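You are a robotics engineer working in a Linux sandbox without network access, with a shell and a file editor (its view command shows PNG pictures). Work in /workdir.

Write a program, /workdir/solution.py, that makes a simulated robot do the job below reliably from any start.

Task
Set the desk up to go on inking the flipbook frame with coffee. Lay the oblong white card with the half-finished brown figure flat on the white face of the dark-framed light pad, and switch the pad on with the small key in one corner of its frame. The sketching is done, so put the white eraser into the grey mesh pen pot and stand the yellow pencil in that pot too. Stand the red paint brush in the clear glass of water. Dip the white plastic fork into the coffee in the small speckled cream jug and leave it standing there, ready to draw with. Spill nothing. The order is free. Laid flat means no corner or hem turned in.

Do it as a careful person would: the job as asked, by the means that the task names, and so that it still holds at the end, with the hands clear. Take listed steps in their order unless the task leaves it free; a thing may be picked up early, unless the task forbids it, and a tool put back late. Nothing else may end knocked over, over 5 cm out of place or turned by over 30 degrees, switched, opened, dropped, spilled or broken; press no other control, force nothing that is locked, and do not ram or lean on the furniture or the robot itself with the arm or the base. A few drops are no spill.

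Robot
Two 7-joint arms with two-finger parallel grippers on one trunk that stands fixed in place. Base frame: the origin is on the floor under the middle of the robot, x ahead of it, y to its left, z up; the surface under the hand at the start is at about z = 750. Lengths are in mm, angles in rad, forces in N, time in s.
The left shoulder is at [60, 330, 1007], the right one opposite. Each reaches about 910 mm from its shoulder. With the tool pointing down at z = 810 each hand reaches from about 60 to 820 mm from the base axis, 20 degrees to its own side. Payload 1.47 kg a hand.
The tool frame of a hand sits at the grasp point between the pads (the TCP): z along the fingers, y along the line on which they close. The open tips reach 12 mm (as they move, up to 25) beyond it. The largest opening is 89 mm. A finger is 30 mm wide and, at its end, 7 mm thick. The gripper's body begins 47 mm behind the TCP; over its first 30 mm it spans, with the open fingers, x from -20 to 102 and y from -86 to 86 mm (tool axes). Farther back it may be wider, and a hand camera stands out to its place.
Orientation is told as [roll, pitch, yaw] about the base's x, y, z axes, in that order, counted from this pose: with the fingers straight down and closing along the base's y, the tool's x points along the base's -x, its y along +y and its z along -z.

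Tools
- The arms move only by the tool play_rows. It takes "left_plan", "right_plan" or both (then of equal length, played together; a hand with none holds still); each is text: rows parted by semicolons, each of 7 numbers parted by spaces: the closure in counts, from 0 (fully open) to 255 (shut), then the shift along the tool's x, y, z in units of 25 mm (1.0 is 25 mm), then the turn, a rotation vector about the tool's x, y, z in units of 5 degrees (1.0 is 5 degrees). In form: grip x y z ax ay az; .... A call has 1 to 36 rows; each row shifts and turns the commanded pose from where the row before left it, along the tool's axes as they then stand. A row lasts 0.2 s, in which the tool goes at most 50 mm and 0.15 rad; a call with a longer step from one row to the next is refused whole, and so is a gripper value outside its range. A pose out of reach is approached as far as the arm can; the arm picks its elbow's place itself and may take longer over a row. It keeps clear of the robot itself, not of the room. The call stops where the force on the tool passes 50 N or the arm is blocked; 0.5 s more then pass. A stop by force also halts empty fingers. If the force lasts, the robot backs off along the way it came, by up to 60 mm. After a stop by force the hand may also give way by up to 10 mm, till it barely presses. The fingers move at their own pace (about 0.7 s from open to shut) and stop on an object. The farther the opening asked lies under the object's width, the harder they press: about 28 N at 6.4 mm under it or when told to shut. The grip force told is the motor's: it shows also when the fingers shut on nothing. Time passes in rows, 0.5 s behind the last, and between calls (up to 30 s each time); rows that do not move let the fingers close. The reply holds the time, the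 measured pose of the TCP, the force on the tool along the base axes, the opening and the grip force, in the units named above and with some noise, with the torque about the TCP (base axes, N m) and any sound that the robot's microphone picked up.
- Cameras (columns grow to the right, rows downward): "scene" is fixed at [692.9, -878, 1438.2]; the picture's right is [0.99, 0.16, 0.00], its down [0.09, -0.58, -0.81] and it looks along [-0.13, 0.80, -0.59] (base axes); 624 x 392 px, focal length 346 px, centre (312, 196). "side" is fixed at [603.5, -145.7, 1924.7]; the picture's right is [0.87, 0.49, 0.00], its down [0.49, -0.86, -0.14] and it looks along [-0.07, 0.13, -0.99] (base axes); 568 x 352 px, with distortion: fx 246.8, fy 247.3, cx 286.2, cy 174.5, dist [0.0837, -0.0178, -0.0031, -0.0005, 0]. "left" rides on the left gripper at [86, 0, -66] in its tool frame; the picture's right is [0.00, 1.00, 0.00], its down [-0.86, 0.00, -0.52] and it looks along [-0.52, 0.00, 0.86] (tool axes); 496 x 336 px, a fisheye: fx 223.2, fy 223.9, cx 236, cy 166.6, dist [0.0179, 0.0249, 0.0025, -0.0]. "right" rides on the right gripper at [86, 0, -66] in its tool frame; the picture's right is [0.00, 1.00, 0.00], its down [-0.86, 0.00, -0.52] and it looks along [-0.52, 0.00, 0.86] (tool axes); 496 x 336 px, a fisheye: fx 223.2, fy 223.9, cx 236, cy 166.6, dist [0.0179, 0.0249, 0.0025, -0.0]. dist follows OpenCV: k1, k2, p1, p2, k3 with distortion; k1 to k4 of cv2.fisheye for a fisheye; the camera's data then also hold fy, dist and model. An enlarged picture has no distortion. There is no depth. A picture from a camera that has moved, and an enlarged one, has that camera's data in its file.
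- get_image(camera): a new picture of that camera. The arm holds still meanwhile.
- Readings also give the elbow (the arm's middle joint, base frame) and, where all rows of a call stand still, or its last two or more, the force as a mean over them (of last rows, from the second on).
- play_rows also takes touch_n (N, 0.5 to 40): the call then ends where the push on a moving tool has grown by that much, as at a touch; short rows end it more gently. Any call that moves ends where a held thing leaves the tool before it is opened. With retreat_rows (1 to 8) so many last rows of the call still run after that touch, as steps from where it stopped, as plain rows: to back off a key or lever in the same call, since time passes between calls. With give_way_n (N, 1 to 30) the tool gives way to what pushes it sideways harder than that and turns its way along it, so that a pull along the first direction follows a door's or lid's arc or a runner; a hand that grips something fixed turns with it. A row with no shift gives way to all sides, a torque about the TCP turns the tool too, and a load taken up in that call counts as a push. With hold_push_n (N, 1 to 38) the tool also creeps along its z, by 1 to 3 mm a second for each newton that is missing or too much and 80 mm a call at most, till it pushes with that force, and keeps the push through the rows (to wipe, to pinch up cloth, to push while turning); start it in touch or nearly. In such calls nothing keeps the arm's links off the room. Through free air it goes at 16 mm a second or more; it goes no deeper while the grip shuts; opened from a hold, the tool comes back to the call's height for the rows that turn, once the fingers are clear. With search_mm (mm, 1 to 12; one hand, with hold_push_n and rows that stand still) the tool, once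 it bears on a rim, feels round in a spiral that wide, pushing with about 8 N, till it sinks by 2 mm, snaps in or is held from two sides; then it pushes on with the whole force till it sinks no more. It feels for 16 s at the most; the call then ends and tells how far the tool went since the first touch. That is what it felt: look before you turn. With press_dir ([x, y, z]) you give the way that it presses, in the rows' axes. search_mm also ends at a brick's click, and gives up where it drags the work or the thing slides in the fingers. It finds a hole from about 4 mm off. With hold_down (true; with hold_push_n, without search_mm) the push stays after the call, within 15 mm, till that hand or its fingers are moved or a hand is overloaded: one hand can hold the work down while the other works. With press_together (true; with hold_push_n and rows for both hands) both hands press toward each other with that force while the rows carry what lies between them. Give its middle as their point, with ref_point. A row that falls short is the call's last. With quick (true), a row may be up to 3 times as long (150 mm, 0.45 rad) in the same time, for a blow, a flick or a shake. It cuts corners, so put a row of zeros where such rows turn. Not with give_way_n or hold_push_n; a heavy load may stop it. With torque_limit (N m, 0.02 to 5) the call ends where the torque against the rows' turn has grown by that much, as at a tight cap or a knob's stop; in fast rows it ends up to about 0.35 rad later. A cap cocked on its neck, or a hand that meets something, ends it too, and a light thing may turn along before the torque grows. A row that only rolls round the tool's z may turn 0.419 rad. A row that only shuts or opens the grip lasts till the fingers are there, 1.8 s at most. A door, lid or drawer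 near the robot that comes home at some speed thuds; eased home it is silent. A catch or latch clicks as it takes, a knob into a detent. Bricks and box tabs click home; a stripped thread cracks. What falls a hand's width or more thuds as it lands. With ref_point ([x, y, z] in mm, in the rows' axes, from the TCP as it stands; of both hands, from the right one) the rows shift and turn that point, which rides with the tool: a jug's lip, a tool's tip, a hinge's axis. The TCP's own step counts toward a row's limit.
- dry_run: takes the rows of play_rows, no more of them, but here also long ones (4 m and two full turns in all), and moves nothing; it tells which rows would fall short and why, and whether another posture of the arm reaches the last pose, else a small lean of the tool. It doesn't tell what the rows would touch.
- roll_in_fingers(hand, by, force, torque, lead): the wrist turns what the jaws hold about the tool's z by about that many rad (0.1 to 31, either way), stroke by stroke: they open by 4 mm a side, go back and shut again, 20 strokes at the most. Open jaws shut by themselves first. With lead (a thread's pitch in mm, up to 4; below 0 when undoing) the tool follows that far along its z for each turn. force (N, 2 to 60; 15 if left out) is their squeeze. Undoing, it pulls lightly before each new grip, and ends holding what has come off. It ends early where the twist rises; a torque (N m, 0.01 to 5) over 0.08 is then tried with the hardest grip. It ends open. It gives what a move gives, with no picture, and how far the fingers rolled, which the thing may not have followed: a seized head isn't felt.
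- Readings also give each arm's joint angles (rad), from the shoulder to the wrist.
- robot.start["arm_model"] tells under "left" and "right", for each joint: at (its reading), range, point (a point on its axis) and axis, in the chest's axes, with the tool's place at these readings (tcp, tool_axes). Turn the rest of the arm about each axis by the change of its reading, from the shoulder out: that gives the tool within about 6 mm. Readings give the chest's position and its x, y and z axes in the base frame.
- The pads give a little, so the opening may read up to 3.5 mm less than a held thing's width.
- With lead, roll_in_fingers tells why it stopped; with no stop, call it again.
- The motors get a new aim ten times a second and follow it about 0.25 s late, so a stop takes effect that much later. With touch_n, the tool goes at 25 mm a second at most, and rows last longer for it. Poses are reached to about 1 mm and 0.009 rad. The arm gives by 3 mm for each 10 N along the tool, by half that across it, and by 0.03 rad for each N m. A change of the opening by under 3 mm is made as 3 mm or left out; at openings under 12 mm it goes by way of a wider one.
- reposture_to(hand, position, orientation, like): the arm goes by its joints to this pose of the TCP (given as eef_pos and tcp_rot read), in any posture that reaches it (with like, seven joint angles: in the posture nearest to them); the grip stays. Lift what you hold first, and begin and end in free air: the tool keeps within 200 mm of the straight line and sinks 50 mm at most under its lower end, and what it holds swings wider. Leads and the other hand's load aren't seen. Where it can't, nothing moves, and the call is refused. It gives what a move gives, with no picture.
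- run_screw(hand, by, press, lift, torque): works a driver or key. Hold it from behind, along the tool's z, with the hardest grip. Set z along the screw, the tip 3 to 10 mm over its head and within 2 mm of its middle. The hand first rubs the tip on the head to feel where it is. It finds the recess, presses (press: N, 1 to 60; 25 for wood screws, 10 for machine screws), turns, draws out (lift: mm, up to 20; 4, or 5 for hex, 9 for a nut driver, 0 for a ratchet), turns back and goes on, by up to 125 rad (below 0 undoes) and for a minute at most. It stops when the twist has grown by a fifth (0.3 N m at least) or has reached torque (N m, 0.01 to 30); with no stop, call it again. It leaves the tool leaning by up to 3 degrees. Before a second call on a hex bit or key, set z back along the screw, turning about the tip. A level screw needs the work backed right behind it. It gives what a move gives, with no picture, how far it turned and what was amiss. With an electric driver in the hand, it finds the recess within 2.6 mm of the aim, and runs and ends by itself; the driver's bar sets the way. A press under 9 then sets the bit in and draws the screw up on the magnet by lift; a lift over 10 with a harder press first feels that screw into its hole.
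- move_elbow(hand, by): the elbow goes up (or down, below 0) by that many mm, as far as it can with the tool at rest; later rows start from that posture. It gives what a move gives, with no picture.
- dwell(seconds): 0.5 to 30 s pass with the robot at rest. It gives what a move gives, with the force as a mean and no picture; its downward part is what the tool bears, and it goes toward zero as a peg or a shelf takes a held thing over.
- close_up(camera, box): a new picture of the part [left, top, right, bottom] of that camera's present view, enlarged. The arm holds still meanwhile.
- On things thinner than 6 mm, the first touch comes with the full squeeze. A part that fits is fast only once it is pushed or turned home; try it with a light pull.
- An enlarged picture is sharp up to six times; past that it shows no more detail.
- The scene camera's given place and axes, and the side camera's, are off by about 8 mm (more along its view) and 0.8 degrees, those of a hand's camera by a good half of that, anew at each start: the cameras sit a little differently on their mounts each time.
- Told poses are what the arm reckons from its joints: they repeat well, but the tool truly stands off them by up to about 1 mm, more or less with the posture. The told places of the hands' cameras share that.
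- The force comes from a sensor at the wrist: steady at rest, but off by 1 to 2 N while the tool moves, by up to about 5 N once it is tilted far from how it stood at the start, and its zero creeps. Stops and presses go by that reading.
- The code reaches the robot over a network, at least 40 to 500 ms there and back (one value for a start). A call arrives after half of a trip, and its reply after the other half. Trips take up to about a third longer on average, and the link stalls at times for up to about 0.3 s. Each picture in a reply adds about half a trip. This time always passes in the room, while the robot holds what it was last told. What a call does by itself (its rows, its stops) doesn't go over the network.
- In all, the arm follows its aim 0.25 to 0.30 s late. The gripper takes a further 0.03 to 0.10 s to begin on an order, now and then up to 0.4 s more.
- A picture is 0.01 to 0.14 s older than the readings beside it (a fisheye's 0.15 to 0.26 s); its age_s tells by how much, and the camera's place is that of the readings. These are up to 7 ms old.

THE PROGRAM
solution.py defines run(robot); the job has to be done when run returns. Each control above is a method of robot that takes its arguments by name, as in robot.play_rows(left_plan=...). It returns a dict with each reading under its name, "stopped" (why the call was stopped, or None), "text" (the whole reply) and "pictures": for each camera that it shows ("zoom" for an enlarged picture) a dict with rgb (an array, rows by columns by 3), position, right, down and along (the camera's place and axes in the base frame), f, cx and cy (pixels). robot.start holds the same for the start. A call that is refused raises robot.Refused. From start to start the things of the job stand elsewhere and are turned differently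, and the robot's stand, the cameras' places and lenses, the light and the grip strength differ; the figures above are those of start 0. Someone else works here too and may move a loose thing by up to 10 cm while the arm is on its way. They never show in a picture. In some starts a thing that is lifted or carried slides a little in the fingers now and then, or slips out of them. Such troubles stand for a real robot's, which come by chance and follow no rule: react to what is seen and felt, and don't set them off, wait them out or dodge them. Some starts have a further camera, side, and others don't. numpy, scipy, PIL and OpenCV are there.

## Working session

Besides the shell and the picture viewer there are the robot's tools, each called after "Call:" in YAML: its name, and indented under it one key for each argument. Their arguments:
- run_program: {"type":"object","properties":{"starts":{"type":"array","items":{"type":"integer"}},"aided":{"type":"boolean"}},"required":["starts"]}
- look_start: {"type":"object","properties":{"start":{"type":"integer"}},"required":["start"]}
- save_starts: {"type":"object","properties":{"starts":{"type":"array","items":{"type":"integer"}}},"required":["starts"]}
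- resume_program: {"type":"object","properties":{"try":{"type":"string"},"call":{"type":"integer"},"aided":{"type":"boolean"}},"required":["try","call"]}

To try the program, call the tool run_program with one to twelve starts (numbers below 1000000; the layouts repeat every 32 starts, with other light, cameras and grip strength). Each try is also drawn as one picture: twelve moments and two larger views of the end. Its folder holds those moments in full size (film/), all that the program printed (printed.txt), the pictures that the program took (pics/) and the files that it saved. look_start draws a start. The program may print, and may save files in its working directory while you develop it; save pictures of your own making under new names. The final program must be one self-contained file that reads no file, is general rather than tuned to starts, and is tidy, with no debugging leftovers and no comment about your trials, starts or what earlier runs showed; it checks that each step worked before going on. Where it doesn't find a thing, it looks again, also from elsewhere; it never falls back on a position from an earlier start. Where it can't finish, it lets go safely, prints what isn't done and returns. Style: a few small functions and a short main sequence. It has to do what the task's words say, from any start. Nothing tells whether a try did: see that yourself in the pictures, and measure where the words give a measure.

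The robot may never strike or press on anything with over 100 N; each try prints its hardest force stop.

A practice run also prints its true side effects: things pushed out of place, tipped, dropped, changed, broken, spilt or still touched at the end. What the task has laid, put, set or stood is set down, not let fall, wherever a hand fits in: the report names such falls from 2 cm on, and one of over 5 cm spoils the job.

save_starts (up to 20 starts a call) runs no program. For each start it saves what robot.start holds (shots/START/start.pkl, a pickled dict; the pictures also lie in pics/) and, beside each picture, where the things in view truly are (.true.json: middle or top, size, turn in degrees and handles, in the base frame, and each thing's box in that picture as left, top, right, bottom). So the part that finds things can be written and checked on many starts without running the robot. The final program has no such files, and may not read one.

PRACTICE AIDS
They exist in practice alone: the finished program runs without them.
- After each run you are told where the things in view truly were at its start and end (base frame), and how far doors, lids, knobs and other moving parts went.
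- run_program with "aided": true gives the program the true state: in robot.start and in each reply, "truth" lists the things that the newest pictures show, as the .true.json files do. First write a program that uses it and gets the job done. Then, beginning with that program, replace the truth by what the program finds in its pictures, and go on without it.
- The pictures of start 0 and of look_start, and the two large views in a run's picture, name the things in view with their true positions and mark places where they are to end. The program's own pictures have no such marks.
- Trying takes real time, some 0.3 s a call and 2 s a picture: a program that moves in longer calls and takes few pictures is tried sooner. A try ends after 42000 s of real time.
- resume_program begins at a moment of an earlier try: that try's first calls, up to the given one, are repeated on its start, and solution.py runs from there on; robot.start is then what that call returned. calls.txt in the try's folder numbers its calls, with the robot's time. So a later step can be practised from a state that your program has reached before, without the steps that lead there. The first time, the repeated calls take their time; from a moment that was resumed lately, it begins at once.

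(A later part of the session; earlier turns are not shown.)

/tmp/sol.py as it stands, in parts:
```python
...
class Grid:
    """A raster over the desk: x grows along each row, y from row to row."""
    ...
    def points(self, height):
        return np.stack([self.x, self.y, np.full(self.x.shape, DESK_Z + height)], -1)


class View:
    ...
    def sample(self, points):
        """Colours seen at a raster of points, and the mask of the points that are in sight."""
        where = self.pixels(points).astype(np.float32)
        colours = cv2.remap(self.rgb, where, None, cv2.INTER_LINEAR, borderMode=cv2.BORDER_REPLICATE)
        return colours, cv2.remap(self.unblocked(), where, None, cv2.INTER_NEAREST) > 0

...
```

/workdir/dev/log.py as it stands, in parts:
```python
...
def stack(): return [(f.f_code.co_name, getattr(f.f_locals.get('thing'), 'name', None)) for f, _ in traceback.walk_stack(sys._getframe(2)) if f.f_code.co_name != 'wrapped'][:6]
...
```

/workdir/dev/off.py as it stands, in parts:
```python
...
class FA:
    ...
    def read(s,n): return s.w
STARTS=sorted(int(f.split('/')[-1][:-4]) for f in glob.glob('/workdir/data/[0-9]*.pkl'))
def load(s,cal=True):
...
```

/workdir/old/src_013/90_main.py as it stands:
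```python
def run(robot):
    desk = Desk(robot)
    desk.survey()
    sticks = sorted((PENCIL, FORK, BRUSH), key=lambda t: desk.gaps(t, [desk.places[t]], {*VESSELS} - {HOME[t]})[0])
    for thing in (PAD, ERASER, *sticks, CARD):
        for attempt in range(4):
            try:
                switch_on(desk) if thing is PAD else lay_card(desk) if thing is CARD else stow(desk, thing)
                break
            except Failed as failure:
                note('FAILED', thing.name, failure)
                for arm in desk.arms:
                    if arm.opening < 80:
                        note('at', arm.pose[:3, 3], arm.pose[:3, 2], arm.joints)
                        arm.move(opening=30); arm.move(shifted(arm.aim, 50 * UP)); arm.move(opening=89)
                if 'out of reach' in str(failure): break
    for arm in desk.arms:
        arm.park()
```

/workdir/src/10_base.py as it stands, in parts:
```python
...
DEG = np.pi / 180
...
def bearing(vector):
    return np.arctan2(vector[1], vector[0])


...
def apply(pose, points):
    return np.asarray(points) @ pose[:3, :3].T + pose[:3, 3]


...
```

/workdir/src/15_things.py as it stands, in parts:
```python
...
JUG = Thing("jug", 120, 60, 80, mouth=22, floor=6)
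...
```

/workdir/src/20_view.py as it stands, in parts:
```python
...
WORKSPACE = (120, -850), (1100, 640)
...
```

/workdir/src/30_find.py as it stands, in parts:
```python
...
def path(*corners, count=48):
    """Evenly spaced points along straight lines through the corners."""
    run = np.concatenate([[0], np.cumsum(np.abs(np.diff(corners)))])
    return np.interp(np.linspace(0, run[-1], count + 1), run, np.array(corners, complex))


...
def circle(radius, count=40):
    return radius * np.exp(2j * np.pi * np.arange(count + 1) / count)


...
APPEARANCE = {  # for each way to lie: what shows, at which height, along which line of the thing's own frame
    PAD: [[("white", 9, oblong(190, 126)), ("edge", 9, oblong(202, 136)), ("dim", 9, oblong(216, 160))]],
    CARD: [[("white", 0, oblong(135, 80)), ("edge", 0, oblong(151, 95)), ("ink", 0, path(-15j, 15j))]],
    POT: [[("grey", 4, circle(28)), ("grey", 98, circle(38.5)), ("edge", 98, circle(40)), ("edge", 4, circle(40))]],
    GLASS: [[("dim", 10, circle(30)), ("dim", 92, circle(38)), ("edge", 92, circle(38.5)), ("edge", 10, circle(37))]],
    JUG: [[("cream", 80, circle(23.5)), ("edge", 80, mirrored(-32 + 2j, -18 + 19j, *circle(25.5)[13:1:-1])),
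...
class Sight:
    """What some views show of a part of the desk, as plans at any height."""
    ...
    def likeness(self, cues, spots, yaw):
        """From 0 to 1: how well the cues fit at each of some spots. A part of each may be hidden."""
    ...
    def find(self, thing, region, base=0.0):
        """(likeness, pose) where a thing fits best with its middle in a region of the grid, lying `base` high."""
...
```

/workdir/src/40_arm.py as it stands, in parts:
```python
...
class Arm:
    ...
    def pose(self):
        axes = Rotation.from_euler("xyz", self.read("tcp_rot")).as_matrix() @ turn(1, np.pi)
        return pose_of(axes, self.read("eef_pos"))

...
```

```bash
cd /workdir && cat src/60_tools.py src/70_card.py src/90_main.py; ls runs/025_start36 runs/025_start36/pics | head -60
```

```text
# ---------------------------------------------------------------- putting the tools away

HOVER = 55.0
FINGER_ROOM = 22.0


def grasp_on(along, tilt, yaw=0.0):
    """The tool's pose in a thing's frame: leaning along it, with the fingers' lowest edge on the desk."""
    return pose_of(leaning(yaw, tilt), np.array([along, 0, 0]), (-FINGER_HALF_WIDTH, 0, FINGER_REACH))


def on_tip(thing, tip, yaw, lean):
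    """A thing's pose when it stands on its tip and leans away from a heading."""
    return pose_of(turn(2, yaw) @ turn(1, np.pi / 2 - lean), tip, (thing.length / 2, 0, thing.height / 2))


def way_in(thing, grasp, centre, yaw, aside=0.0):
    """Tool poses over a thing's vessel, down in it, with the thing leant on the rim, and drawn back."""
    vessel = HOME[thing]
    if thing is ERASER:
        return [pose_of(leaning(yaw, 0), on_desk(centre, vessel.height + rise)) for rise in (90, 30)]
    depth, off_centre = vessel.height - vessel.floor, 0.55 * vessel.mouth
    foot = on_desk(centre, vessel.floor) + off_centre * heading(yaw + aside)
    slant = np.arctan2(off_centre * np.cos(aside), depth)
    to_rim = off_centre * np.cos(aside) + np.sqrt((vessel.mouth - 5) ** 2 - (off_centre * np.sin(aside)) ** 2)
    leant = on_tip(thing, foot, yaw, np.arctan2(to_rim, depth)) @ grasp
    return [on_tip(thing, on_desk(centre, vessel.height + 25) - 25 * np.tan(slant) * heading(yaw), yaw, slant) @ grasp,
            on_tip(thing, foot, yaw, slant) @ grasp, leant, shifted(leant, -55 * leant[:3, 2])]


def swings_clear(desk, thing, way):
    """Whether a held thing, led through some poses of its own, keeps off the vessels and what stands in them."""
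    points = np.array([apply(pose, thing.outline[::3]) for pose in filled_in(way, 30, 0.2)])
    room = gap_to_posts(points, desk.posts()).min(1)
    return room.min() > min(room[0] - 2, 15)


def stow_options(desk, thing, place):
    """Ways to grasp a thing by its rear end and stand it in its vessel, best leaning where it is in nothing's way."""
    options, vessel = [], desk.places[HOME[thing]]
    tilts, yaws = np.array([60, 50] if thing is ERASER else [55, 42, 28, 14]) * DEG, np.arange(12) * 30 * DEG
    room = desk.gaps(HOME[thing], [shifted(vessel, -60 * heading(yaw)) for yaw in yaws], (*VESSELS, CARD))
    for flip, tilt, (yaw, gap) in product(range(1 + thing.either_end), tilts, zip(yaws, room)):
        lying, grasp = spun(place, flip * np.pi), grasp_on(thing.grip_at, tilt)
        tool, inward = lying @ grasp, way_in(thing, grasp, vessel[:, 3], yaw)
        penalty = 0.5 * abs(wrap(yaw - bearing(lying[:, 0]))) + 3 * (tilts[0] - tilt) + max(70 - gap, 0) / 25
        for lift, share in ((20, 0.2), (20, 0.6), (125, 0.4)):
            raised = shifted(inward[0], (1 - share) * (tool - inward[0])[:3, 3] * [1, 1, 0])
            way = [shifted(tool, HOVER * UP), tool, shifted(tool, lift * UP), raised, *inward]
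            if swings_clear(desk, thing, way[2:5] @ np.linalg.inv(grasp)):
                options.append(Option(penalty + share + lift / 200, way, (grasp, yaw)))
    return options


def shift_options(desk, thing, target, grasps):
    """Ways to carry a thing to another place, low over the desk if nothing is in the way."""
    lying = desk.places[thing]
    for lift in (20, 125):
        way = [shifted(place, rise * UP) for place, rise in
               ((lying, HOVER), (lying, 0), (lying, lift), (target, lift), (target, 0), (target, HOVER))]
        if swings_clear(desk, thing, way[1:5]):
            return [Option(penalty + lift / 100, list(way @ grasp)) for penalty, grasp in grasps]
    return []


def rake_options(desk, thing):
    """Ways to reach over a stick with open fingers and draw it along the desk."""
    place, options = desk.places[thing], []
    for side, pull, tilt, flip in product((1, -1), (110, 80, 55), np.array([10, 22, 34]) * DEG, (1, -1)):
        away = side * place[:3, 1]
        target = shifted(place, -pull * away)
        if (away @ outward(place[:3, 3]) > 0 and target[0, 3] > desk.edge + 100
                and swings_clear(desk, thing, [place, target]) and desk.gaps(thing, [target], [PAD])[0] > 0):
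            behind = pose_of(leaning(bearing(away), tilt) @ np.diag([flip, flip, 1]),
                             place[:3, 3] + (thing.width / 2 + 18) * away, (-flip * FINGER_HALF_WIDTH, 0, SPREAD_REACH))
            drawn = shifted(behind, -pull * away)
            options.append(Option(3 * tilt - pull / 50, [shifted(behind, HOVER * UP), behind, drawn,
                                                         shifted(drawn, HOVER * UP + 15 * away)]))
    return options


def check_held(arm, thing):
    if not 0.4 * thing.grip_width < arm.read("grip_width") < thing.grip_width + 4:
        raise Failed(f"the {thing.name} is not in the fingers")


def touch_down(desk, arm, tool, opening):
    """Lower the fingers until they rest lightly on what lies under them."""
    tool = shifted(tool, desk.support(apply(tool, (0, 0, FINGER_REACH))) * UP)
    arm.move(shifted(tool, 25 * UP), opening=opening, step=8)
    if not arm.move(shifted(tool, 4 * UP), step=4, touch_n=4):
        arm.settle(9)
    elif arm.pose[2, 3] > tool[2, 3] + 6:
        raise Failed("the fingers met something on their way down")


def pick_up(desk, arm, thing, tool):
    """Look once more from just above, feel for the desk and shut the fingers on the thing."""
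    correction = desk.confirm(thing, arm) @ np.linalg.inv(desk.places[thing])
    touch_down(desk, arm, correction @ tool, thing.grip_width + FINGER_ROOM)
    arm.move(opening=0)
    check_held(arm, thing)
    desk.lifted.add(thing)


def put_down(arm, thing, tool):
    arm.move(shifted(tool, UP), step=3, touch_n=3)
    arm.move(opening=thing.grip_width + FINGER_ROOM)
    arm.move(shifted(arm.aim, HOVER * UP), step=15)


def ways_into_reach(desk, thing):
    """Ways to lay a thing on a free part of the desk, turned so that it can go to its vessel from there."""
    place, opening, grasps = desk.places[thing], thing.grip_width + FINGER_ROOM, []
    for share, tilt, yaw in product((0.4, -0.2, -0.7, 1, 1.4), np.array([5, 20, 35, 50]) * DEG, (0, np.pi)):
        grasp = tilt + abs(share), grasp_on(share * thing.grip_at, tilt, yaw)
        if desk.plan(shift_options(desk, thing, place, [grasp]), opening):
            grasps.append(grasp)
    shoulder = SHOULDER["left" if desk.places[HOME[thing]][1, 3] > 0 else "right"]
    spots = [on_desk(spot) for spot in product(desk.edge + np.arange(130, 400, 65), np.arange(-520, 400, 65))]
    targets = [flat_pose(spot, bearing(spot - shoulder) + twist) for spot in spots for twist in (0, -0.8, 0.8)]
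    free = [target for target, gap in zip(targets, desk.gaps(thing, targets, THINGS)) if gap > 35]
    for target in sorted(free, key=lambda target: thing.shift_between(target, place))[:60]:
        options = shift_options(desk, thing, target, grasps)
        if desk.plan(options, opening) and desk.plan(stow_options(desk, thing, target), opening):
            return options
    return []


def bring_within_reach(desk, thing):
    """Move a thing to a handier place: in the fingers if they can grasp it, else by raking it nearer."""
    options = ways_into_reach(desk, thing)
    if options:
        arm, option = desk.approach(options, thing.grip_width + FINGER_ROOM)
        _, start, *carry, end, _ = option.way
        pick_up(desk, arm, thing, start)
        arm.move(*carry, step=15)
        put_down(arm, thing, end)
    else:
        arm, option = desk.approach(rake_options(desk, thing), SPREAD_OPENING)
        _, start, end, clear = option.way
        desk.confirm(thing, arm)
        touch_down(desk, arm, start, SPREAD_OPENING)
        arm.move(shifted(arm.aim, 1.5 * UP), shifted(arm.aim, 1.5 * UP + (end - start)[:3, 3]), step=4)
        arm.move(clear, step=10)
    desk.places[thing] = end @ np.linalg.inv(start) @ desk.places[thing]


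def lift_off_card(desk, vessel):
    """Take a vessel that stands on the card by its wall and set it down just beside the card."""
    place, options = desk.places[vessel], []
    shifts = [step * heading(yaw) for step, yaw in product(range(10, 41, 5), np.arange(24) * 15 * DEG)]
    shift = shifts[np.minimum(desk.gaps(vessel, [shifted(place, shift) for shift in shifts], THINGS), 8).argmax()]
    for angle, flip in product(np.array([60, 90, 120, -60, -90, -120]) * DEG, (1, -1)):
        over = place @ pose_of(edgewise(angle, 0, flip), (vessel.mouth + 2) * heading(angle) + (vessel.height + 35) * UP)
        options.append(Option(0, [shifted(over, 40 * UP), over, shifted(over, shift)]))
    arm, option = desk.approach(options, FINGER_ROOM)
    grip = shifted(option.way[1], -30 * UP)
    desk.confirm(vessel, arm)
    arm.move(option.way[1], opening=FINGER_ROOM, step=8)
    if arm.move(grip, step=4, touch_n=3):
        raise Failed(f"the fingers met the rim of the {vessel.name}")
    arm.move(opening=0)
    arm.move(shifted(grip, 8 * UP), shifted(grip, shift + 8 * UP), step=3)
    put_down(arm, vessel, shifted(grip, shift - 2 * UP))
    desk.places[vessel] = shifted(place, shift)


def set_eraser_in(desk, arm, over):
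    """Reach into the pot as far as the hand fits, so that the eraser all but stands on its floor."""
    desk.confirm(POT, arm)
    if not arm.move(shifted(over, -105 * UP), step=4, touch_n=3):
        arm.move(shifted(over, -116 * UP), step=1.5, touch_n=2)
    if over[2, 3] - arm.pose[2, 3] < 95:
        raise Failed("the eraser did not go down into the pot")
    arm.move(opening=arm.read("grip_width") + 4.5)
    arm.move(over, step=10)


def stand_in(desk, arm, thing, grasp, yaw):
    """Feel a stick's tip down to the vessel's floor, lean the stick on the rim and let go."""
    vessel = HOME[thing]
    desk.confirm(vessel, arm)
    for aside in np.array([0, 70, -70, 180]) * DEG:
        over, down, leant, back = way_in(thing, grasp, desk.places[vessel][:, 3], yaw, aside)
        arm.move(over, step=15)
        if not arm.move(shifted(down, 12 * UP), step=4, touch_n=2.5):
            arm.move(shifted(down, -6 * UP), step=1.5, touch_n=2)
        rise = arm.pose[2, 3] - down[2, 3]
        if rise < 24:
            desk.confirm(vessel, arm)
            arm.move(shifted(leant, (rise + 1) * UP), step=4, touch_n=2.5)
            arm.move(opening=thing.grip_width + FINGER_ROOM)
            desk.stowed.add(thing)
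            arm.move(shifted(arm.aim, (back - leant)[:3, 3]), step=10)
            return
    raise Failed(f"the {thing.name} did not go down into the {vessel.name}")


def carry_home(desk, thing):
    """Take a tool into its vessel. If it can't go in, it is laid back where it was."""
    arm, option = desk.approach(stow_options(desk, thing, desk.places[thing]), thing.grip_width + FINGER_ROOM)
    (grasp, yaw), (_, tool, lifted, raised, over, *_) = option.detail, option.way
    pick_up(desk, arm, thing, tool)
    try:
        arm.move(lifted, raised, over)
        check_held(arm, thing)
        if thing is ERASER:
            set_eraser_in(desk, arm, over)
        else:
            stand_in(desk, arm, thing, grasp, yaw)
    except Failed:
        if arm.holds_something:
            arm.move(over, raised, lifted, step=15)
            put_down(arm, thing, tool)
        else:
            desk.places[thing] = flat_pose((arm.pose @ np.linalg.inv(grasp))[:, 3], yaw)
        raise


def is_home(desk, thing):
    """Look into a tool's vessel from above."""
    view = desk.locate(HOME[thing])
    vessel = desk.places[HOME[thing]]
    if thing is ERASER:
        return shows_eraser_inside(view, vessel)
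    desk.tops[thing] = standing_stick(view, thing, vessel[:3, 3])
    return desk.tops[thing] is not None


def stow(desk, thing):
    """Put a tool into its vessel, unless it is seen there."""
    vessel = HOME[thing]
    for _ in range(5):
        if is_home(desk, thing) and thing in desk.lifted:
            desk.stowed.add(thing)
            return
        if desk.gaps(vessel, [desk.places[vessel]], [CARD])[0] < -1:
            lift_off_card(desk, vessel)
            continue
        desk.locate(thing)
        desk.stowed.discard(thing)
        if desk.plan(stow_options(desk, thing, desk.places[thing]), thing.grip_width + FINGER_ROOM):
            carry_home(desk, thing)
        else:
            bring_within_reach(desk, thing)
    raise Failed(f"the {thing.name} does not come to stand in the {vessel.name}")


# ---------------------------------------------------------------- the card and the light pad

OVERHANG = 30.0
PINCH_TILT = 51 * DEG
PINCH_OPENING = 48.0
CARD_FROM_TCP = 11.0  # along the fingers, where the pinched card begins


def slide_options(route, height):
    """Ways to press two fingertips on the card and lead it through some places."""
    options, away = [], np.sign(route[-1][0, 1])
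    for tilt, flip, offset in product(np.array([6, 18, 32, -15, -30]) * DEG, (1, -1), (0, -35, 35)):
        axes = leaning(away * np.pi / 2, tilt) @ np.diag([flip, flip, 1])
        lowest = (-flip * np.sign(tilt) * FINGER_HALF_WIDTH, 0, SPREAD_REACH)
        fingers = pose_of(axes, np.array([offset, (8 if tilt > 0 else 30) * away, height]), lowest)
        way = [place @ fingers for place in route]
        way = [shifted(way[0], HOVER * UP), *way, shifted(way[-1], HOVER * UP)]
        options.append(Option(2 * abs(tilt) + abs(offset) / 35, way))
    return options


def slide_card(desk, options):
    arm, option = desk.approach(options, SPREAD_OPENING)
    _, first, *rest, clear = option.way
    desk.confirm(CARD, arm)
    arm.move(shifted(first, 8 * UP), opening=SPREAD_OPENING, step=12)
    arm.move(shifted(first, -5 * UP), step=1.5, touch_n=2)
    arm.move(*rest, step=10, hold_push_n=4.5, press_dir=(-first[2, :3]).tolist())
    arm.move(clear, step=12)
    desk.places[CARD] = rest[-1] @ np.linalg.inv(first) @ desk.places[CARD]


def carry_options(desk, card):
    """Ways to pinch the card where it overhangs the desk, take it to the pad, lay it down and draw back."""
    options, pad, inward = [], desk.places[PAD], card[:3, 1] * np.sign(card[0, 1])
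    near_edge = card[:3, 3] - inward * CARD.width / 2
    if near_edge[0] < STAND_FRONT + 25 and abs(near_edge[1]) < STAND_SIDE + 70:
        return []  # the robot's own stand leaves no room for the lower finger
    for flip, twist, offset in product((1, -1), np.array([0, 20, -20, 40, -40, 65, -65]) * DEG, (0, 45, -45)):
        pinch = pose_of(edgewise(bearing(inward), PINCH_TILT, flip), near_edge,
                        (0, flip * PINCH_OPENING / 2, CARD_FROM_TCP))
        centre, yaw = apply(pad, (offset, 0, PAD.height)), bearing(pad[:, 1]) + twist
        axes, far_edge = edgewise(yaw, PINCH_TILT, flip), centre + (CARD.width / 2 - 6) * heading(yaw)
        landed = pose_of(axes, far_edge + 3 * UP, (0, 0, CARD_FROM_TCP + CARD.width))
        laid = pose_of(axes, far_edge - 82 * heading(yaw) + 11 * UP, (0, 0, FINGER_REACH))
        track = filled_in([card, flat_pose(centre, bearing(card[:, 0]) + yaw - bearing(inward))], 30)
        for rise in (20, 170) if desk.gaps(CARD, track, VESSELS).min() > 15 else (170,):
            laying = [shifted(landed, rise * UP), landed, laid, shifted(laid, -32 * heading(yaw) + 3 * UP)]
            taking = [shifted(pinch, ahead * inward + up * UP)
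                      for ahead, up in ((48, 150), (-18, 70), (-18, 0), (0, 0), (30, (laying[0] - pinch)[2, 3]))]
            options.append(Option(1.5 * abs(twist) + abs(offset) / 70 + rise / 200, taking + laying, flip))
        options.append(Option(options[-1].penalty + 0.7, taking, flip, sequel=laying))
    return options


def free_route(desk, end, margin):
    """Places that lead the card to `end` past everything else, or None. It may begin hard by another thing."""
    card = desk.places[CARD]
    ahead, aside = (end - card)[:2, 3]
    detours = sorted(range(-200, 201, 20), key=lambda detour: abs(detour) + abs(detour - aside))
    for detour, shares in ((0, ()), *product(detours, ((0.25, 0.75), (0, 0.5), (0, 0.75), (0.5, 1), (0, 1)))):
        vias = [flat_pose(card[:2, 3] + (share * ahead, detour), bearing(end[:, 0])) for share in shares]
        route = [card, *vias, end]
        room = desk.gaps(CARD, filled_in(route, 10), THINGS)
        if (room >= np.minimum(room[0] - 1 + 4 * np.maximum(np.arange(len(room)) - 6, 0), margin)).all():
            return route
    return None


def ways_to_edge(desk):
    """Ways to slide the card, in one go or two, until it overhangs the desk's edge where it can be pinched."""
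    card, along_edge = desk.places[CARD], desk.places[PAD][1, 3] + np.arange(-915, 390, 25)
    for y, margin in product(sorted(along_edge, key=lambda y: abs(y - card[1, 3])), (35, 10)):
        end = flat_pose((desk.edge + CARD.width / 2 - OVERHANG, y), np.sign(card[1, 0]) * np.pi / 2)
        route = desk.gaps(CARD, [end], THINGS)[0] > margin and free_route(desk, end, margin)
        if route and desk.plan(carry_options(desk, end), FINGER_ROOM):
            for halt in range(len(route) - 1, 0, -1):
                first, second = slide_options(route[:halt + 1], 0), slide_options(route[halt:], 0)
                if desk.plan(first, SPREAD_OPENING) and desk.plan(second, SPREAD_OPENING):
                    return first
    raise Failed("there is no free way to slide the card to the desk's edge")


def carry_card(desk):
    arm, option = desk.approach(carry_options(desk, desk.places[CARD]), FINGER_ROOM)
    _, hover, before, pinch, lifted, over, landed, laid, back = *option.way, *option.sequel
    arm.move(hover)
    desk.confirm(CARD, arm)
    arm.move(shifted(before, 12 * UP), opening=PINCH_OPENING, step=12)
    arm.move(before, pinch, step=4, touch_n=3)
    arm.move(shifted(pinch, 8 * UP), opening=0, step=2)
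    arm.move(lifted, step=15)
    if arm.read("grip_width") < 0.4:
        raise Failed("the card is not in the fingers")
    if option.sequel:
        arm.swing(arm.posture_for(option.sequel, FINGER_ROOM)[1])
    arm.move(over, landed)
    arm.move(laid, step=6)
    lift = -7 * option.detail * laid[:3, 1]
    arm.move(shifted(laid, lift), opening=14, step=3)
    arm.move(shifted(back, lift - 5 * UP), step=5)
    arm.move(shifted(back, HOVER * UP), step=15)
    desk.places[CARD] = desk.places[PAD]


def card_on_pad(desk):
    """How far the card keeps inside the pad's white face, below 0 where it sticks out."""
    corners = apply(np.linalg.inv(desk.places[PAD]) @ desk.places[CARD], CARD.outline)
    return -FACE.distance_to(corners).max()


def lay_card(desk):
    """Slide the card over the desk's edge, lift it onto the pad there and square it up on the face."""
    for _ in range(8):
        desk.locate(CARD)
        card, inside = desk.places[CARD], card_on_pad(desk)
        overhangs = abs(card[0, 3] - CARD.width / 2 + OVERHANG - desk.edge) < 7 and abs(card[0, 0]) < 0.15
        if inside > 9:
            return
        if inside > -80:
            square = spun(desk.places[PAD], np.pi * (card[:3, 0] @ desk.places[PAD][:3, 0] < 0))
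            slide_card(desk, slide_options([card, square], PAD.height))
        elif overhangs and desk.plan(carry_options(desk, card), FINGER_ROOM):
            carry_card(desk)
        else:
            slide_card(desk, ways_to_edge(desk))
    raise Failed("the card does not come to lie on the pad")


def press_key(desk, force):
    key, options = apply(desk.places[PAD], KEY_ON_PAD), []
    for yaw, tilt, flip in product(np.arange(-90, 91, 30) * DEG, np.array([15, 30, 45]) * DEG, (1, -1)):
        on_key = pose_of(edgewise(yaw, tilt, flip), key, (0, 4 * flip, FINGER_REACH))
        options.append(Option(2 * tilt, [shifted(on_key, 70 * UP), on_key]))
    arm, option = desk.approach(options, 0)
    above, on_key = option.way
    arm.move(opening=0)
    arm.move(shifted(on_key, 6 * UP), step=15)
    arm.move(shifted(on_key, -(5 + force) * UP), step=1.5, touch_n=force)
    desk.key_clicked = "click" in desk.readings["text"]
    arm.move(above, step=15)


def switch_on(desk):
    """Press the key, each time a little harder, until the face glows."""
    forces = [8, 16, 26, 38]
    while not shows_pad_lit(desk.locate(PAD), desk.places[PAD], desk.key_clicked):
        if not forces:
            raise Failed("the pad does not light up")
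        press_key(desk, forces.pop(0))


# ---------------------------------------------------------------- the job

def attempt(desk, step, *things):
    """Try a step a few times. Gives None once it has worked, else the reason why not."""
    reason = None
    for _ in range(5):
        try:
            return step(desk, *things)
        except NotFound as failure:
            return str(failure)
        except Failed as failure:
            reason = str(failure)
        for arm in desk.arms:
            with suppress(Failed):
                arm.let_go()
    return reason


def work_through(desk):
    """Do each part of the job that is not seen to be done. Gives the parts left undone, with the reasons."""
    def crowding(stick):
        neighbours = {*VESSELS} - {HOME[stick]}
        return desk.gaps(stick, [desk.places[stick]], neighbours)[0] if stick in desk.places else np.inf

    outcome = {"switching the pad on": attempt(desk, switch_on)}
    for thing in (ERASER, *sorted((PENCIL, FORK, BRUSH), key=crowding)):
        outcome[f"putting the {thing.name} into the {HOME[thing].name}"] = attempt(desk, stow, thing)
    outcome["laying the card on the pad"] = attempt(desk, lay_card)
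    return {part: reason for part, reason in outcome.items() if reason}


def run(robot):
    desk = Desk(robot)
    attempt(desk, Desk.take_stock)
    work_through(desk)
    undone = work_through(desk)  # the second round checks that everything still holds
    for arm in desk.arms:
        with suppress(Failed):
            arm.park()
    for part, reason in undone.items():
        print(f"Not done: {part} ({reason}).")
runs/025_start36:
calls.txt
data.pkl
film
film.png
notes.txt
pics
printed.txt
solution.py
start.pkl

runs/025_start36/pics:
000_left.json
000_left.png
000_right.json
000_right.png
000_scene.json
000_scene.png
000_side.json
000_side.png
002_left.json
002_left.png
004_right.json
004_right.png
009_left.json
009_left.png
013_left.json
013_left.png
016_left.json
016_left.png
020_left.json
020_left.png
025_right.json
025_right.png
028_right.json
028_right.png
032_right.json
032_right.png
036_right.json
036_right.png
041_zoom.json
041_zoom.png
046_zoom.json
046_zoom.png
050_zoom.json
050_zoom.png
056_left.json
056_left.png
060_left.json
060_left.png
063_left.json
063_left.png
067_left.json
067_left.png
072_right.json
072_right.png
076_right.json
076_right.png
080_right.json
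080_right.png
```

```bash
cd /workdir && cat dev/off.py dev/v2.py dev/log.py dev/t_find.py; ls data | head -50
```

```text
import pickle,glob,time,sys,types
src=''.join(open(f).read() for f in sorted(glob.glob('/workdir/src/*.py')))+open('/workdir/dev/log.py').read()
exec(src)
class FA:
    def __init__(s): s.camera_error=np.eye(4); s.w=89
    def read(s,n): return s.w
STARTS=sorted(int(f.split('/')[-1][:-4]) for f in glob.glob('/workdir/data/[0-9]*.pkl'))
def load(s,cal=True):
    old=isinstance(s,int)
    D=pickle.load(open(f'/workdir/data/{s}.pkl' if old else f'/workdir/runs/{s}/data.pkl','rb'));A={'left':FA(),'right':FA()}
    for d in D: A[d['side']].w=d.get('opening',89); d['view']=View(d['pic'],A[d['side']])
    if cal:
        C=pickle.load(open('/workdir/data/cal.pkl','rb')); n=s if old else int(s.split('start')[1])
        for h in A:
            own=[d['cal'] for d in D if d['side']==h and 'cal' in d and np.abs(d['cal']-np.eye(4)).max()>0]
            A[h].camera_error=own[-1] if own else C.get((n,h),np.eye(4))
    return D,A
def sheet(ims,n,name='a'):
    ims=list(ims)
    while len(ims)%n: ims.append(ims[0]*0)
    cv2.imwrite(f'/workdir/view/{name}.png',np.clip(np.vstack([np.hstack(ims[k:k+n]) for k in range(0,len(ims),n)]),0,255)[...,::-1].astype(np.uint8))
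BY={t.name:t for t in THINGS}; BYT={NAMES[t.name]:t for t in THINGS}
QUIET[0]=True
import pickle,sys,cv2,numpy as np
D=pickle.load(open(f'/workdir/runs/{sys.argv[1]}/data.pkl','rb'))
idx=[int(a) for a in sys.argv[3:]] or range(len(D)); S=int(sys.argv[2]); n=max(1,min(len(idx),2000//S))
ims=[]
for i in idx:
    p=D[i]['pic']['rgb']; im=np.zeros((S,S,3),np.uint8); h=p.shape[0]*S//p.shape[1]
    im[:h]=cv2.resize(p,(S,h),interpolation=cv2.INTER_AREA)[:S]; cv2.putText(im,str(i),(2,14),0,.5,(0,255,0)); ims.append(im)
while len(ims)%n: ims.append(ims[0]*0)
cv2.imwrite('/workdir/view/a.png',np.vstack([np.hstack(ims[k:k+n]) for k in range(0,len(ims),n)])[...,::-1])


# ======== development logging
import pickle, traceback, time, sys
np.set_printoptions(precision=1, suppress=True, linewidth=200)
NAMES = {'eraser': 'eraser', 'pencil': 'pencil', 'brush': 'paint brush', 'fork': 'stained plastic fork', 'pen pot': 'pen pot',
         'glass': 'rinsing glass', 'jug': 'small coffee jug', 'card': 'half-inked card', 'light pad': 'light pad face'}
TRUTH = {}; LOG = []; CLOCK = [0]; FRESH = set(); NCALL = [0]; QUIET = [False]
def note(*a):
    if not QUIET[0]: print(f'[{CLOCK[0]:.0f}s c{NCALL[0]} #{len(LOG) - 1}]', *[round(float(x), 2) if isinstance(x, (float, np.floating)) else x for x in a], flush=True, file=open('notes.txt', 'a'))
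def true_pose(thing, T=None):
    t = (T or TRUTH)[NAMES[thing.name]]; c = np.array(t.get('centre', t.get('top'))); yaw = t.get('yaw', 0) * DEG
    if thing is CARD:
        k = np.array(t['own_corners']); c = k.mean(0); yaw = bearing(k[1] - k[0] + k[2] - k[3])
    if thing in (BRUSH, FORK): yaw += np.pi
    if thing is JUG: c = c - 15 * heading(yaw)
    return pose_of(turn(2, yaw), on_desk(c))
def stack(): return [(f.f_code.co_name, getattr(f.f_locals.get('thing'), 'name', None)) for f, _ in traceback.walk_stack(sys._getframe(2)) if f.f_code.co_name != 'wrapped'][:6]
def hook(owner, name, after, before=None):
    old = owner[name] if isinstance(owner, dict) else getattr(owner, name)
    def wrapped(*a, **k):
        if before: before(*a, **k)
        try: r = old(*a, **k)
        except Failed as e:
            if not hasattr(e, 'told'): e.told = 1; note('FAILED', name, str(e)[:160])
            raise
        if after: after(r, *a, **k)
        return r
    if isinstance(owner, dict): owner[name] = wrapped
    else: setattr(owner, name, wrapped)
def _call(r, self, name, **k):
    CLOCK[0] = r.get('clock', CLOCK[0]); NCALL[0] += 1
    if r.get('pictures'):
        FRESH.clear()
        for t in r.get('truth', []): TRUTH[t['name']] = t; FRESH.add(t['name'])
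    for l in r['text'].split('\n'):
        if 'heard' in l or 'short' in l: note('HEARD' if 'thud' in l else name, l[:120])
def _look(v, self, arm, box=None):
    LOG.append(dict(tag=stack(), side=arm.side, pic=v.picture, truth=dict(TRUTH), fresh=set(FRESH), pose=arm.pose, opening=v.opening, edge=self.edge,
                    joints=[a.joints for a in self.arms], stowed=[t.name for t in self.stowed], places={t.name: p for t, p in self.places.items()}, cal=arm.camera_error))
def _find(r, self, thing, *a):
    p = r[1]; t = true_pose(thing) if NAMES[thing.name] in TRUTH else None
    note('find', thing.name, stack()[:2][-1][0], r[0], p is not None and np.r_[p[:2, 3], bearing(p[:, 0]) / DEG], '' if t is None or p is None else (p - t)[:2, 3])
def _move(r, arm, *w, **k):
    if 'touch_n' in k or k.get('opening') == 0: note('  move', stack()[0][0], 'touch' if r else '', (arm.pose - (w[-1] if w else arm.aim))[:3, 3], 'F', arm.read('wrist_force'), 'w', arm.read('grip_width'))
def _approach(r, desk, options, opening):
    if len(r[1].way) > 1: note('PLAN', stack()[0], r[0].side, 'tilt', np.arccos(-r[1].way[1][2, 2]) / DEG, 'pen', r[1].penalty, r[0].joints)
hook(Desk, 'call', _call); hook(Desk, 'look', _look); hook(Sight, 'find', _find); hook(Arm, 'move', _move); hook(Desk, 'approach', _approach)
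hook(Arm, 'travel', None); hook(Desk, 'take_stock', lambda r, d: note('edge', d.edge, 'pad-395', d.places[PAD][0, 3] - 395, [a.camera_error[:3, 3] for a in d.arms]))
hook(Arm, 'settle', lambda r, arm, d: note('  settle', apply(arm.pose, [(-15, 0, 25), (15, 0, 25)])[:, 2].min() - DESK_Z))
for n in ('shows_pad_lit', 'is_home', 'card_on_pad'): hook(globals(), n, lambda r, *a, n=n: note(n, getattr(a[-1], 'name', ''), r))
for n in ('stow', 'lay_card', 'switch_on'): hook(globals(), n, None)
_run = run
def run(robot):
    t0 = time.time()
    try: _run(robot)
    finally:
        note('cpu', time.process_time(), 'wall', time.time() - t0)
        pickle.dump(LOG, open('data.pkl', 'wb')); pickle.dump(robot.start['pictures'], open('start.pkl', 'wb'))
exec(open('/workdir/dev/off.py').read())
def err(th,p,T):
    if p is None: return 'none'
    t=true_pose(th,T); d=apply(np.linalg.inv(t),p[:3,3])[:2]; a=wrap(bearing(p[:,0])-bearing(t[:,0]))
    if th.either_end or th is PAD: a=wrap(2*a)/2
    if th in (POT,GLASS): a=0
    return f'{d[0]:.0f},{d[1]:.0f},{a/DEG:.0f}'+(' !!' if np.hypot(*d)>7 or abs(a)>(.5 if th is JUG else .12) else '')
if __name__=='__main__':
  mode=sys.argv[1]; things=[BY[n] for n in sys.argv[2].split(',')] if len(sys.argv)>2 and sys.argv[2] else THINGS
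  print([t.name for t in things])
  for s in [int(a) if a.isdigit() else a for a in sys.argv[3:]] or STARTS:
    D,A=load(s);o=[];t0=time.time()
    S=[d for d in D if d['tag']=='survey' or 'survey' in [t[0] for t in d['tag']]][:8]
    T=D[-1]['truth']
    G=Grid((120,-900),(1120,620),2.0); sight=Sight([d['view'] for d in S],G); edge=true_pose(PAD,T)[0,3]-395
    for th in things:
        c=true_pose(th,T)[:,3]
        if mode=='close':
            G=Grid.around(c,250,1.0); sight=Sight([d['view'] for d in D if d['tag']==NAMES[th.name]],G)
        r=np.hypot(G.x-c[0],G.y-c[1]); reg=(G.x>edge)&(G.x<edge+720)&((r<130)|(mode!='close'))
        sc,p=sight.find(th,reg); s2,p2=sight.find(th,reg&(r>max(45,th.length*.55)))
        o.append(f'{sc:.2f}/{s2:.2f} {err(th,p,T)}')
    print(s,' | '.join(o),round(time.time()-t0),flush=True)
11.pkl
12.pkl
13.pkl
14.pkl
2.pkl
3.pkl
4.pkl
5.pkl
6.pkl
7.pkl
8.pkl
9.pkl
cal.pkl
```

```bash
cd /workdir && python dev/v2.py 025_start36 496 2 3 4 6 7 8 2>&1 | tail -3
```

```text
(no output)
```

View /workdir/view/a.png

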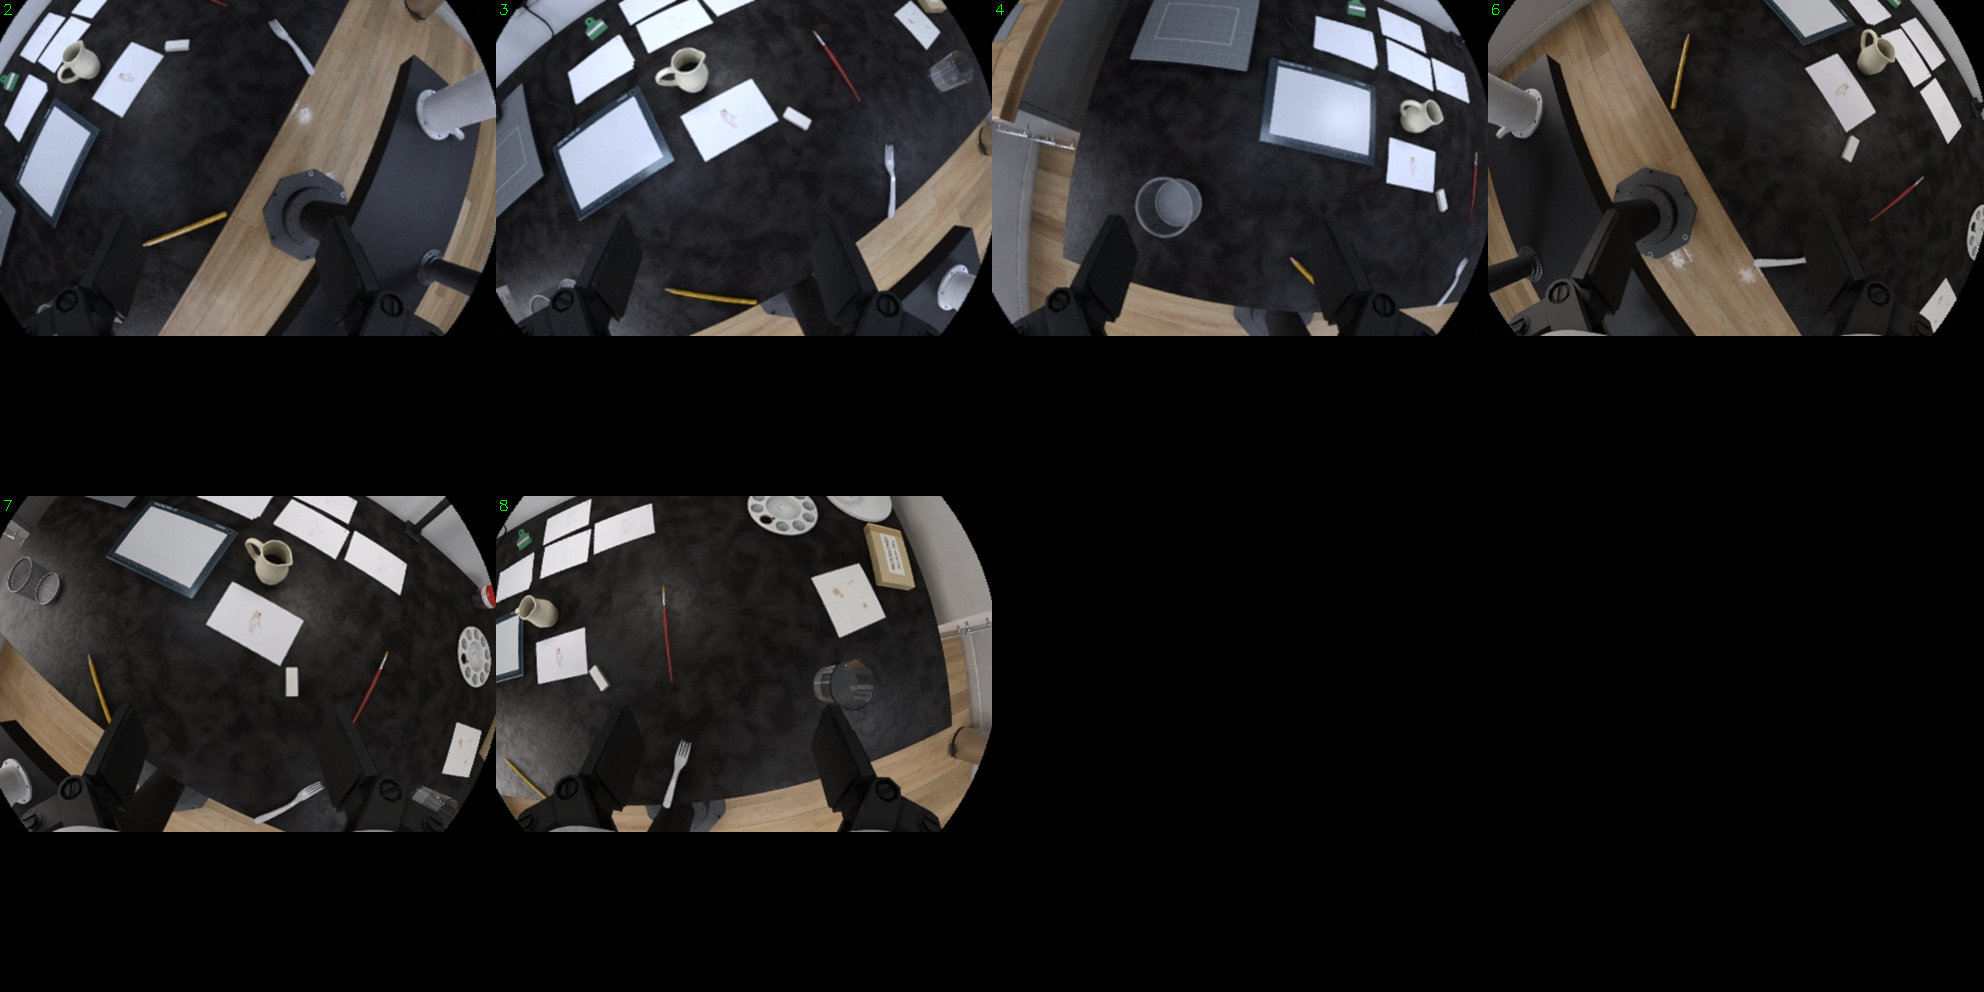

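```bash
cd /workdir && cat > dev/t_jug.py <<'EOF'
exec(open('/workdir/dev/off.py').read())
D,A=load('025_start36')
S=[d for d in D if 'survey' in [t[0] for t in d['tag']]][:8]
G=Grid(*WORKSPACE,2.0); sight=Sight([d['view'] for d in S],G)
reg=np.hypot(G.x-811,G.y-16)<50
sc,p=sight.find(JUG,reg); print(sc,p[:2,3],bearing(p[:,0])/DEG)
for cue in APPEARANCE[JUG][0]:
    print(cue[0],sight.likeness([cue],np.array([complex(*p[:2,3])]),bearing(p[:,0]))*100)
for d in S:
    v=d['view']; l=circle(23.5); pts=apply(p,np.stack([l.real,l.imag,0*l.real+80],-1)); c,seen=v.sample(pts[None]); c=c[0]
    s=100/(c.max(1)+10)
    br=v.rgb.reshape(-1,3); w=br[br.mean(1)>np.percentile(br.mean(1),98)].mean(0)
    print(d['side'],seen.mean(),np.linalg.norm(pts.mean(0)-v.pose[:3,3]).round(),np.median(c,0),np.percentile((c[:,0]-c[:,1])*s,[10,50,90]),np.percentile((c[:,1]-c[:,2])*s,[10,50,90]),'white',w)
EOF
python dev/t_jug.py; for r in runs/025_*; do echo $r; grep -E "FAILED|HEARD|cpu" $r/notes.txt 2>/dev/null; done; ls runs
```

```text
0.15752545 [807.4   0.4] 81.07352801101149
cream [52.1]
edge [73.9]
cream [40.9]
left 1.0 513.0 [184.8 192.5 206.4] [-4.1 -2.2  1.3] [-8.6 -4.4 11.6] white [216.3 226.4 251.4]
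left 1.0 369.0 [122.6 122.1 118.8] [-1.6 -0.6  0.3] [-1.6  2.2  5.1] white [237.5 248.7 254.7]
left 1.0 525.0 [71.6 70.5 62.1] [-1.2 -0.2  2.4] [-5.   1.1 12.4] white [220.1 230.5 254.1]
left 0.0 664.0 [1. 2. 3.] [-7.7 -7.7 -7.7] [-7.7 -7.7 -7.7] white [169.  175.5 194.6]
right 1.0 516.0 [163.9 156.1 139.3] [2.7 4.  4.8] [ 4.5  9.5 12.1] white [210.7 209.4 212.8]
right 1.0 377.0 [151.1 146.7 130.7] [2.8 3.9 5.7] [ 8.3  9.7 13.4] white [223.4 221.9 225. ]
right 1.0 538.0 [165.2 158.4 142.9] [2.9 3.7 5.2] [ 8.2  9.5 12.1] white [226.  224.4 227.7]
right 0.0 672.0 [2. 2. 1.] [0. 0. 0.] [8.3 8.3 8.3] white [182.5 180.4 179.9]
runs/025_start32
runs/025_start34
runs/025_start35
runs/025_start36
[170s c99 #30] FAILED take_stock the jug was not found
[370s c207 #56] FAILED is_home the jug was not found
[691s c382 #94] FAILED is_home the jug was not found
[712s c393 #97] cpu 129.01 wall 1416.71
runs/025_start37
[403s c215 #38] FAILED stow the jug is no longer where it was
[614s c315 #55] cpu 92.14 wall 1351.5
runs/025_start38
[571s c276 #51] cpu 93.84 wall 1290.59
runs/025_start40
runs/025_start41
[528s c292 #51] cpu 96.71 wall 1269.39
runs/025_start42
[346s c201 #34] HEARD heard: thud
[346s c201 #34] FAILED move stopped in row 14 (right hand): the held thing left the tool; the commanded pose is now the measured one
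[384s c227 #38] FAILED move stopped in row 9 (left hand): the held thing left the tool; the commanded pose is now the measured one
[436s c257 #42] FAILED stow the pen pot is no longer where it was
[643s c371 #62] cpu 119.38 wall 1400.79
runs/025_start43
[659s c294 #51] cpu 92.38 wall 1384.32
runs/025_start44
[190s c107 #22] FAILED stow the brush is no longer where it was
[615s c331 #57] cpu 106.89 wall 1357.61
runs/025_start46
002_start0
003_start0
004_start1
005_start4
006_start4
007_start4
008_start14
009_start13
009_start14
009_start2
009_start4
010_start11
010_start12
010_start3
010_start5
010_start6
010_start7
010_start8
010_start9
011_start10
011_start7
012_start10
013_start13
013_start14
013_start15
013_start2
013_start6
013_start7
014_start13
014_start14
014_start15
014_start16
014_start3
014_start7
015_start3
016_start3
017_start1
017_start13
017_start14
017_start17
017_start18
017_start19
018_start18
019_start14
020_start14
021_start18
022_start14
023_start14
024_start14
025_start32
025_start34
025_start35
025_start36
025_start37
025_start38
025_start40
025_start41
025_start42
025_start43
025_start44
025_start46
```

```bash
cd /workdir && cat > dev/t_wb.py <<'EOF'
exec(open('/workdir/dev/off.py').read())
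import os
np.set_printoptions(precision=2)
runs=STARTS+[r for r in sorted(os.listdir('runs')) if r[:3] in ('013','014','017','025') and os.path.exists(f'runs/{r}/data.pkl')]
G=Grid((400,-600),(1100,500),3.0)
for r in runs:
    D,A=load(r)
    S=[d for d in D if d['tag']=='survey' or 'survey' in [t[0] for t in d['tag']]][:8]
    o=[]
    for h in A:
        C=np.concatenate([c[s] for c,s in (d['view'].sample(G.points(0)) for d in S if d['side']==h)])
        g=C.mean(1)
        w=C[(g>130)&(C.max(1)<250)&(np.ptp(C,axis=1)<0.25*g)]
        desk=C[(g<70)]
        sat=np.mean(C[g>130].max(1)>=250)
        o.append(f"{np.median(w/w.mean(1,keepdims=True),0)} n{len(w)} sat {sat:.2f} lvl {np.percentile(g[g>130],60):.0f} desk {desk.mean(0)/desk.mean()} {np.median(desk):.0f}")
    print(r,' | '.join(o))
EOF
python dev/t_wb.py
```

```text
2 [1.02 0.99 0.99] n28308 sat 0.28 lvl 239 desk [1.08 0.97 0.95] 35 | [1.   0.99 1.  ] n34928 sat 0.21 lvl 235 desk [1.05 0.98 0.97] 35
3 [0.97 1.   1.04] n18349 sat 0.53 lvl 248 desk [1.01 0.98 1.01] 36 | [1.   0.99 1.01] n22984 sat 0.52 lvl 254 desk [1.04 0.97 0.99] 40
4 [0.98 1.   1.02] n36175 sat 0.11 lvl 225 desk [1.01 0.99 1.  ] 31 | [0.98 0.99 1.03] n35571 sat 0.03 lvl 206 desk [1.02 0.98 1.  ] 28
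5 [0.93 1.   1.07] n32564 sat 0.12 lvl 220 desk [0.94 0.99 1.07] 29 | [1.   0.99 1.  ] n17677 sat 0.60 lvl 255 desk [1.06 0.97 0.97] 40
6 [1.   0.99 1.01] n29838 sat 0.27 lvl 239 desk [1.05 0.98 0.98] 34 | [0.99 0.99 1.02] n43907 sat 0.00 lvl 215 desk [1.04 0.98 0.98] 31
7 [1.01 0.99 0.99] n36636 sat 0.15 lvl 228 desk [1.07 0.98 0.95] 33 | [1. 1. 1.] n37893 sat 0.13 lvl 232 desk [1.05 0.98 0.96] 34
8 [1.   1.   1.01] n36548 sat 0.00 lvl 212 desk [1.05 0.99 0.97] 28 | [1.01 1.   1.  ] n39235 sat 0.00 lvl 204 desk [1.07 0.98 0.94] 28
9 [1.   0.99 1.01] n34031 sat 0.12 lvl 229 desk [1.05 0.98 0.97] 31 | [1.01 0.99 1.  ] n37097 sat 0.00 lvl 209 desk [1.07 0.97 0.97] 29
11 [0.98 0.99 1.03] n22999 sat 0.39 lvl 243 desk [1.03 0.98 1.  ] 36 | [1.02 0.99 0.99] n35671 sat 0.00 lvl 204 desk [1.09 0.97 0.94] 28
12 [1.   0.99 1.  ] n45930 sat 0.13 lvl 231 desk [1.05 0.98 0.97] 33 | [0.98 1.   1.02] n45823 sat 0.14 lvl 227 desk [1.03 0.98 0.99] 33
13 [0.97 0.99 1.03] n30387 sat 0.33 lvl 239 desk [1.01 0.98 1.01] 34 | [1. 1. 1.] n43879 sat 0.00 lvl 217 desk [1.06 0.98 0.96] 30
14 [1.   1.   0.99] n61640 sat 0.00 lvl 199 desk [1.06 0.99 0.95] 29 | [1.03 0.99 0.98] n53496 sat 0.20 lvl 215 desk [1.1  0.97 0.93] 33Traceback (most recent call last):
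  File "/workdir/dev/t_wb.py", line 11, in <module>
    C=np.concatenate([c[s] for c,s in (d['view'].sample(G.points(0)) for d in S if d['side']==h)])
ValueError: need at least one array to concatenate
```

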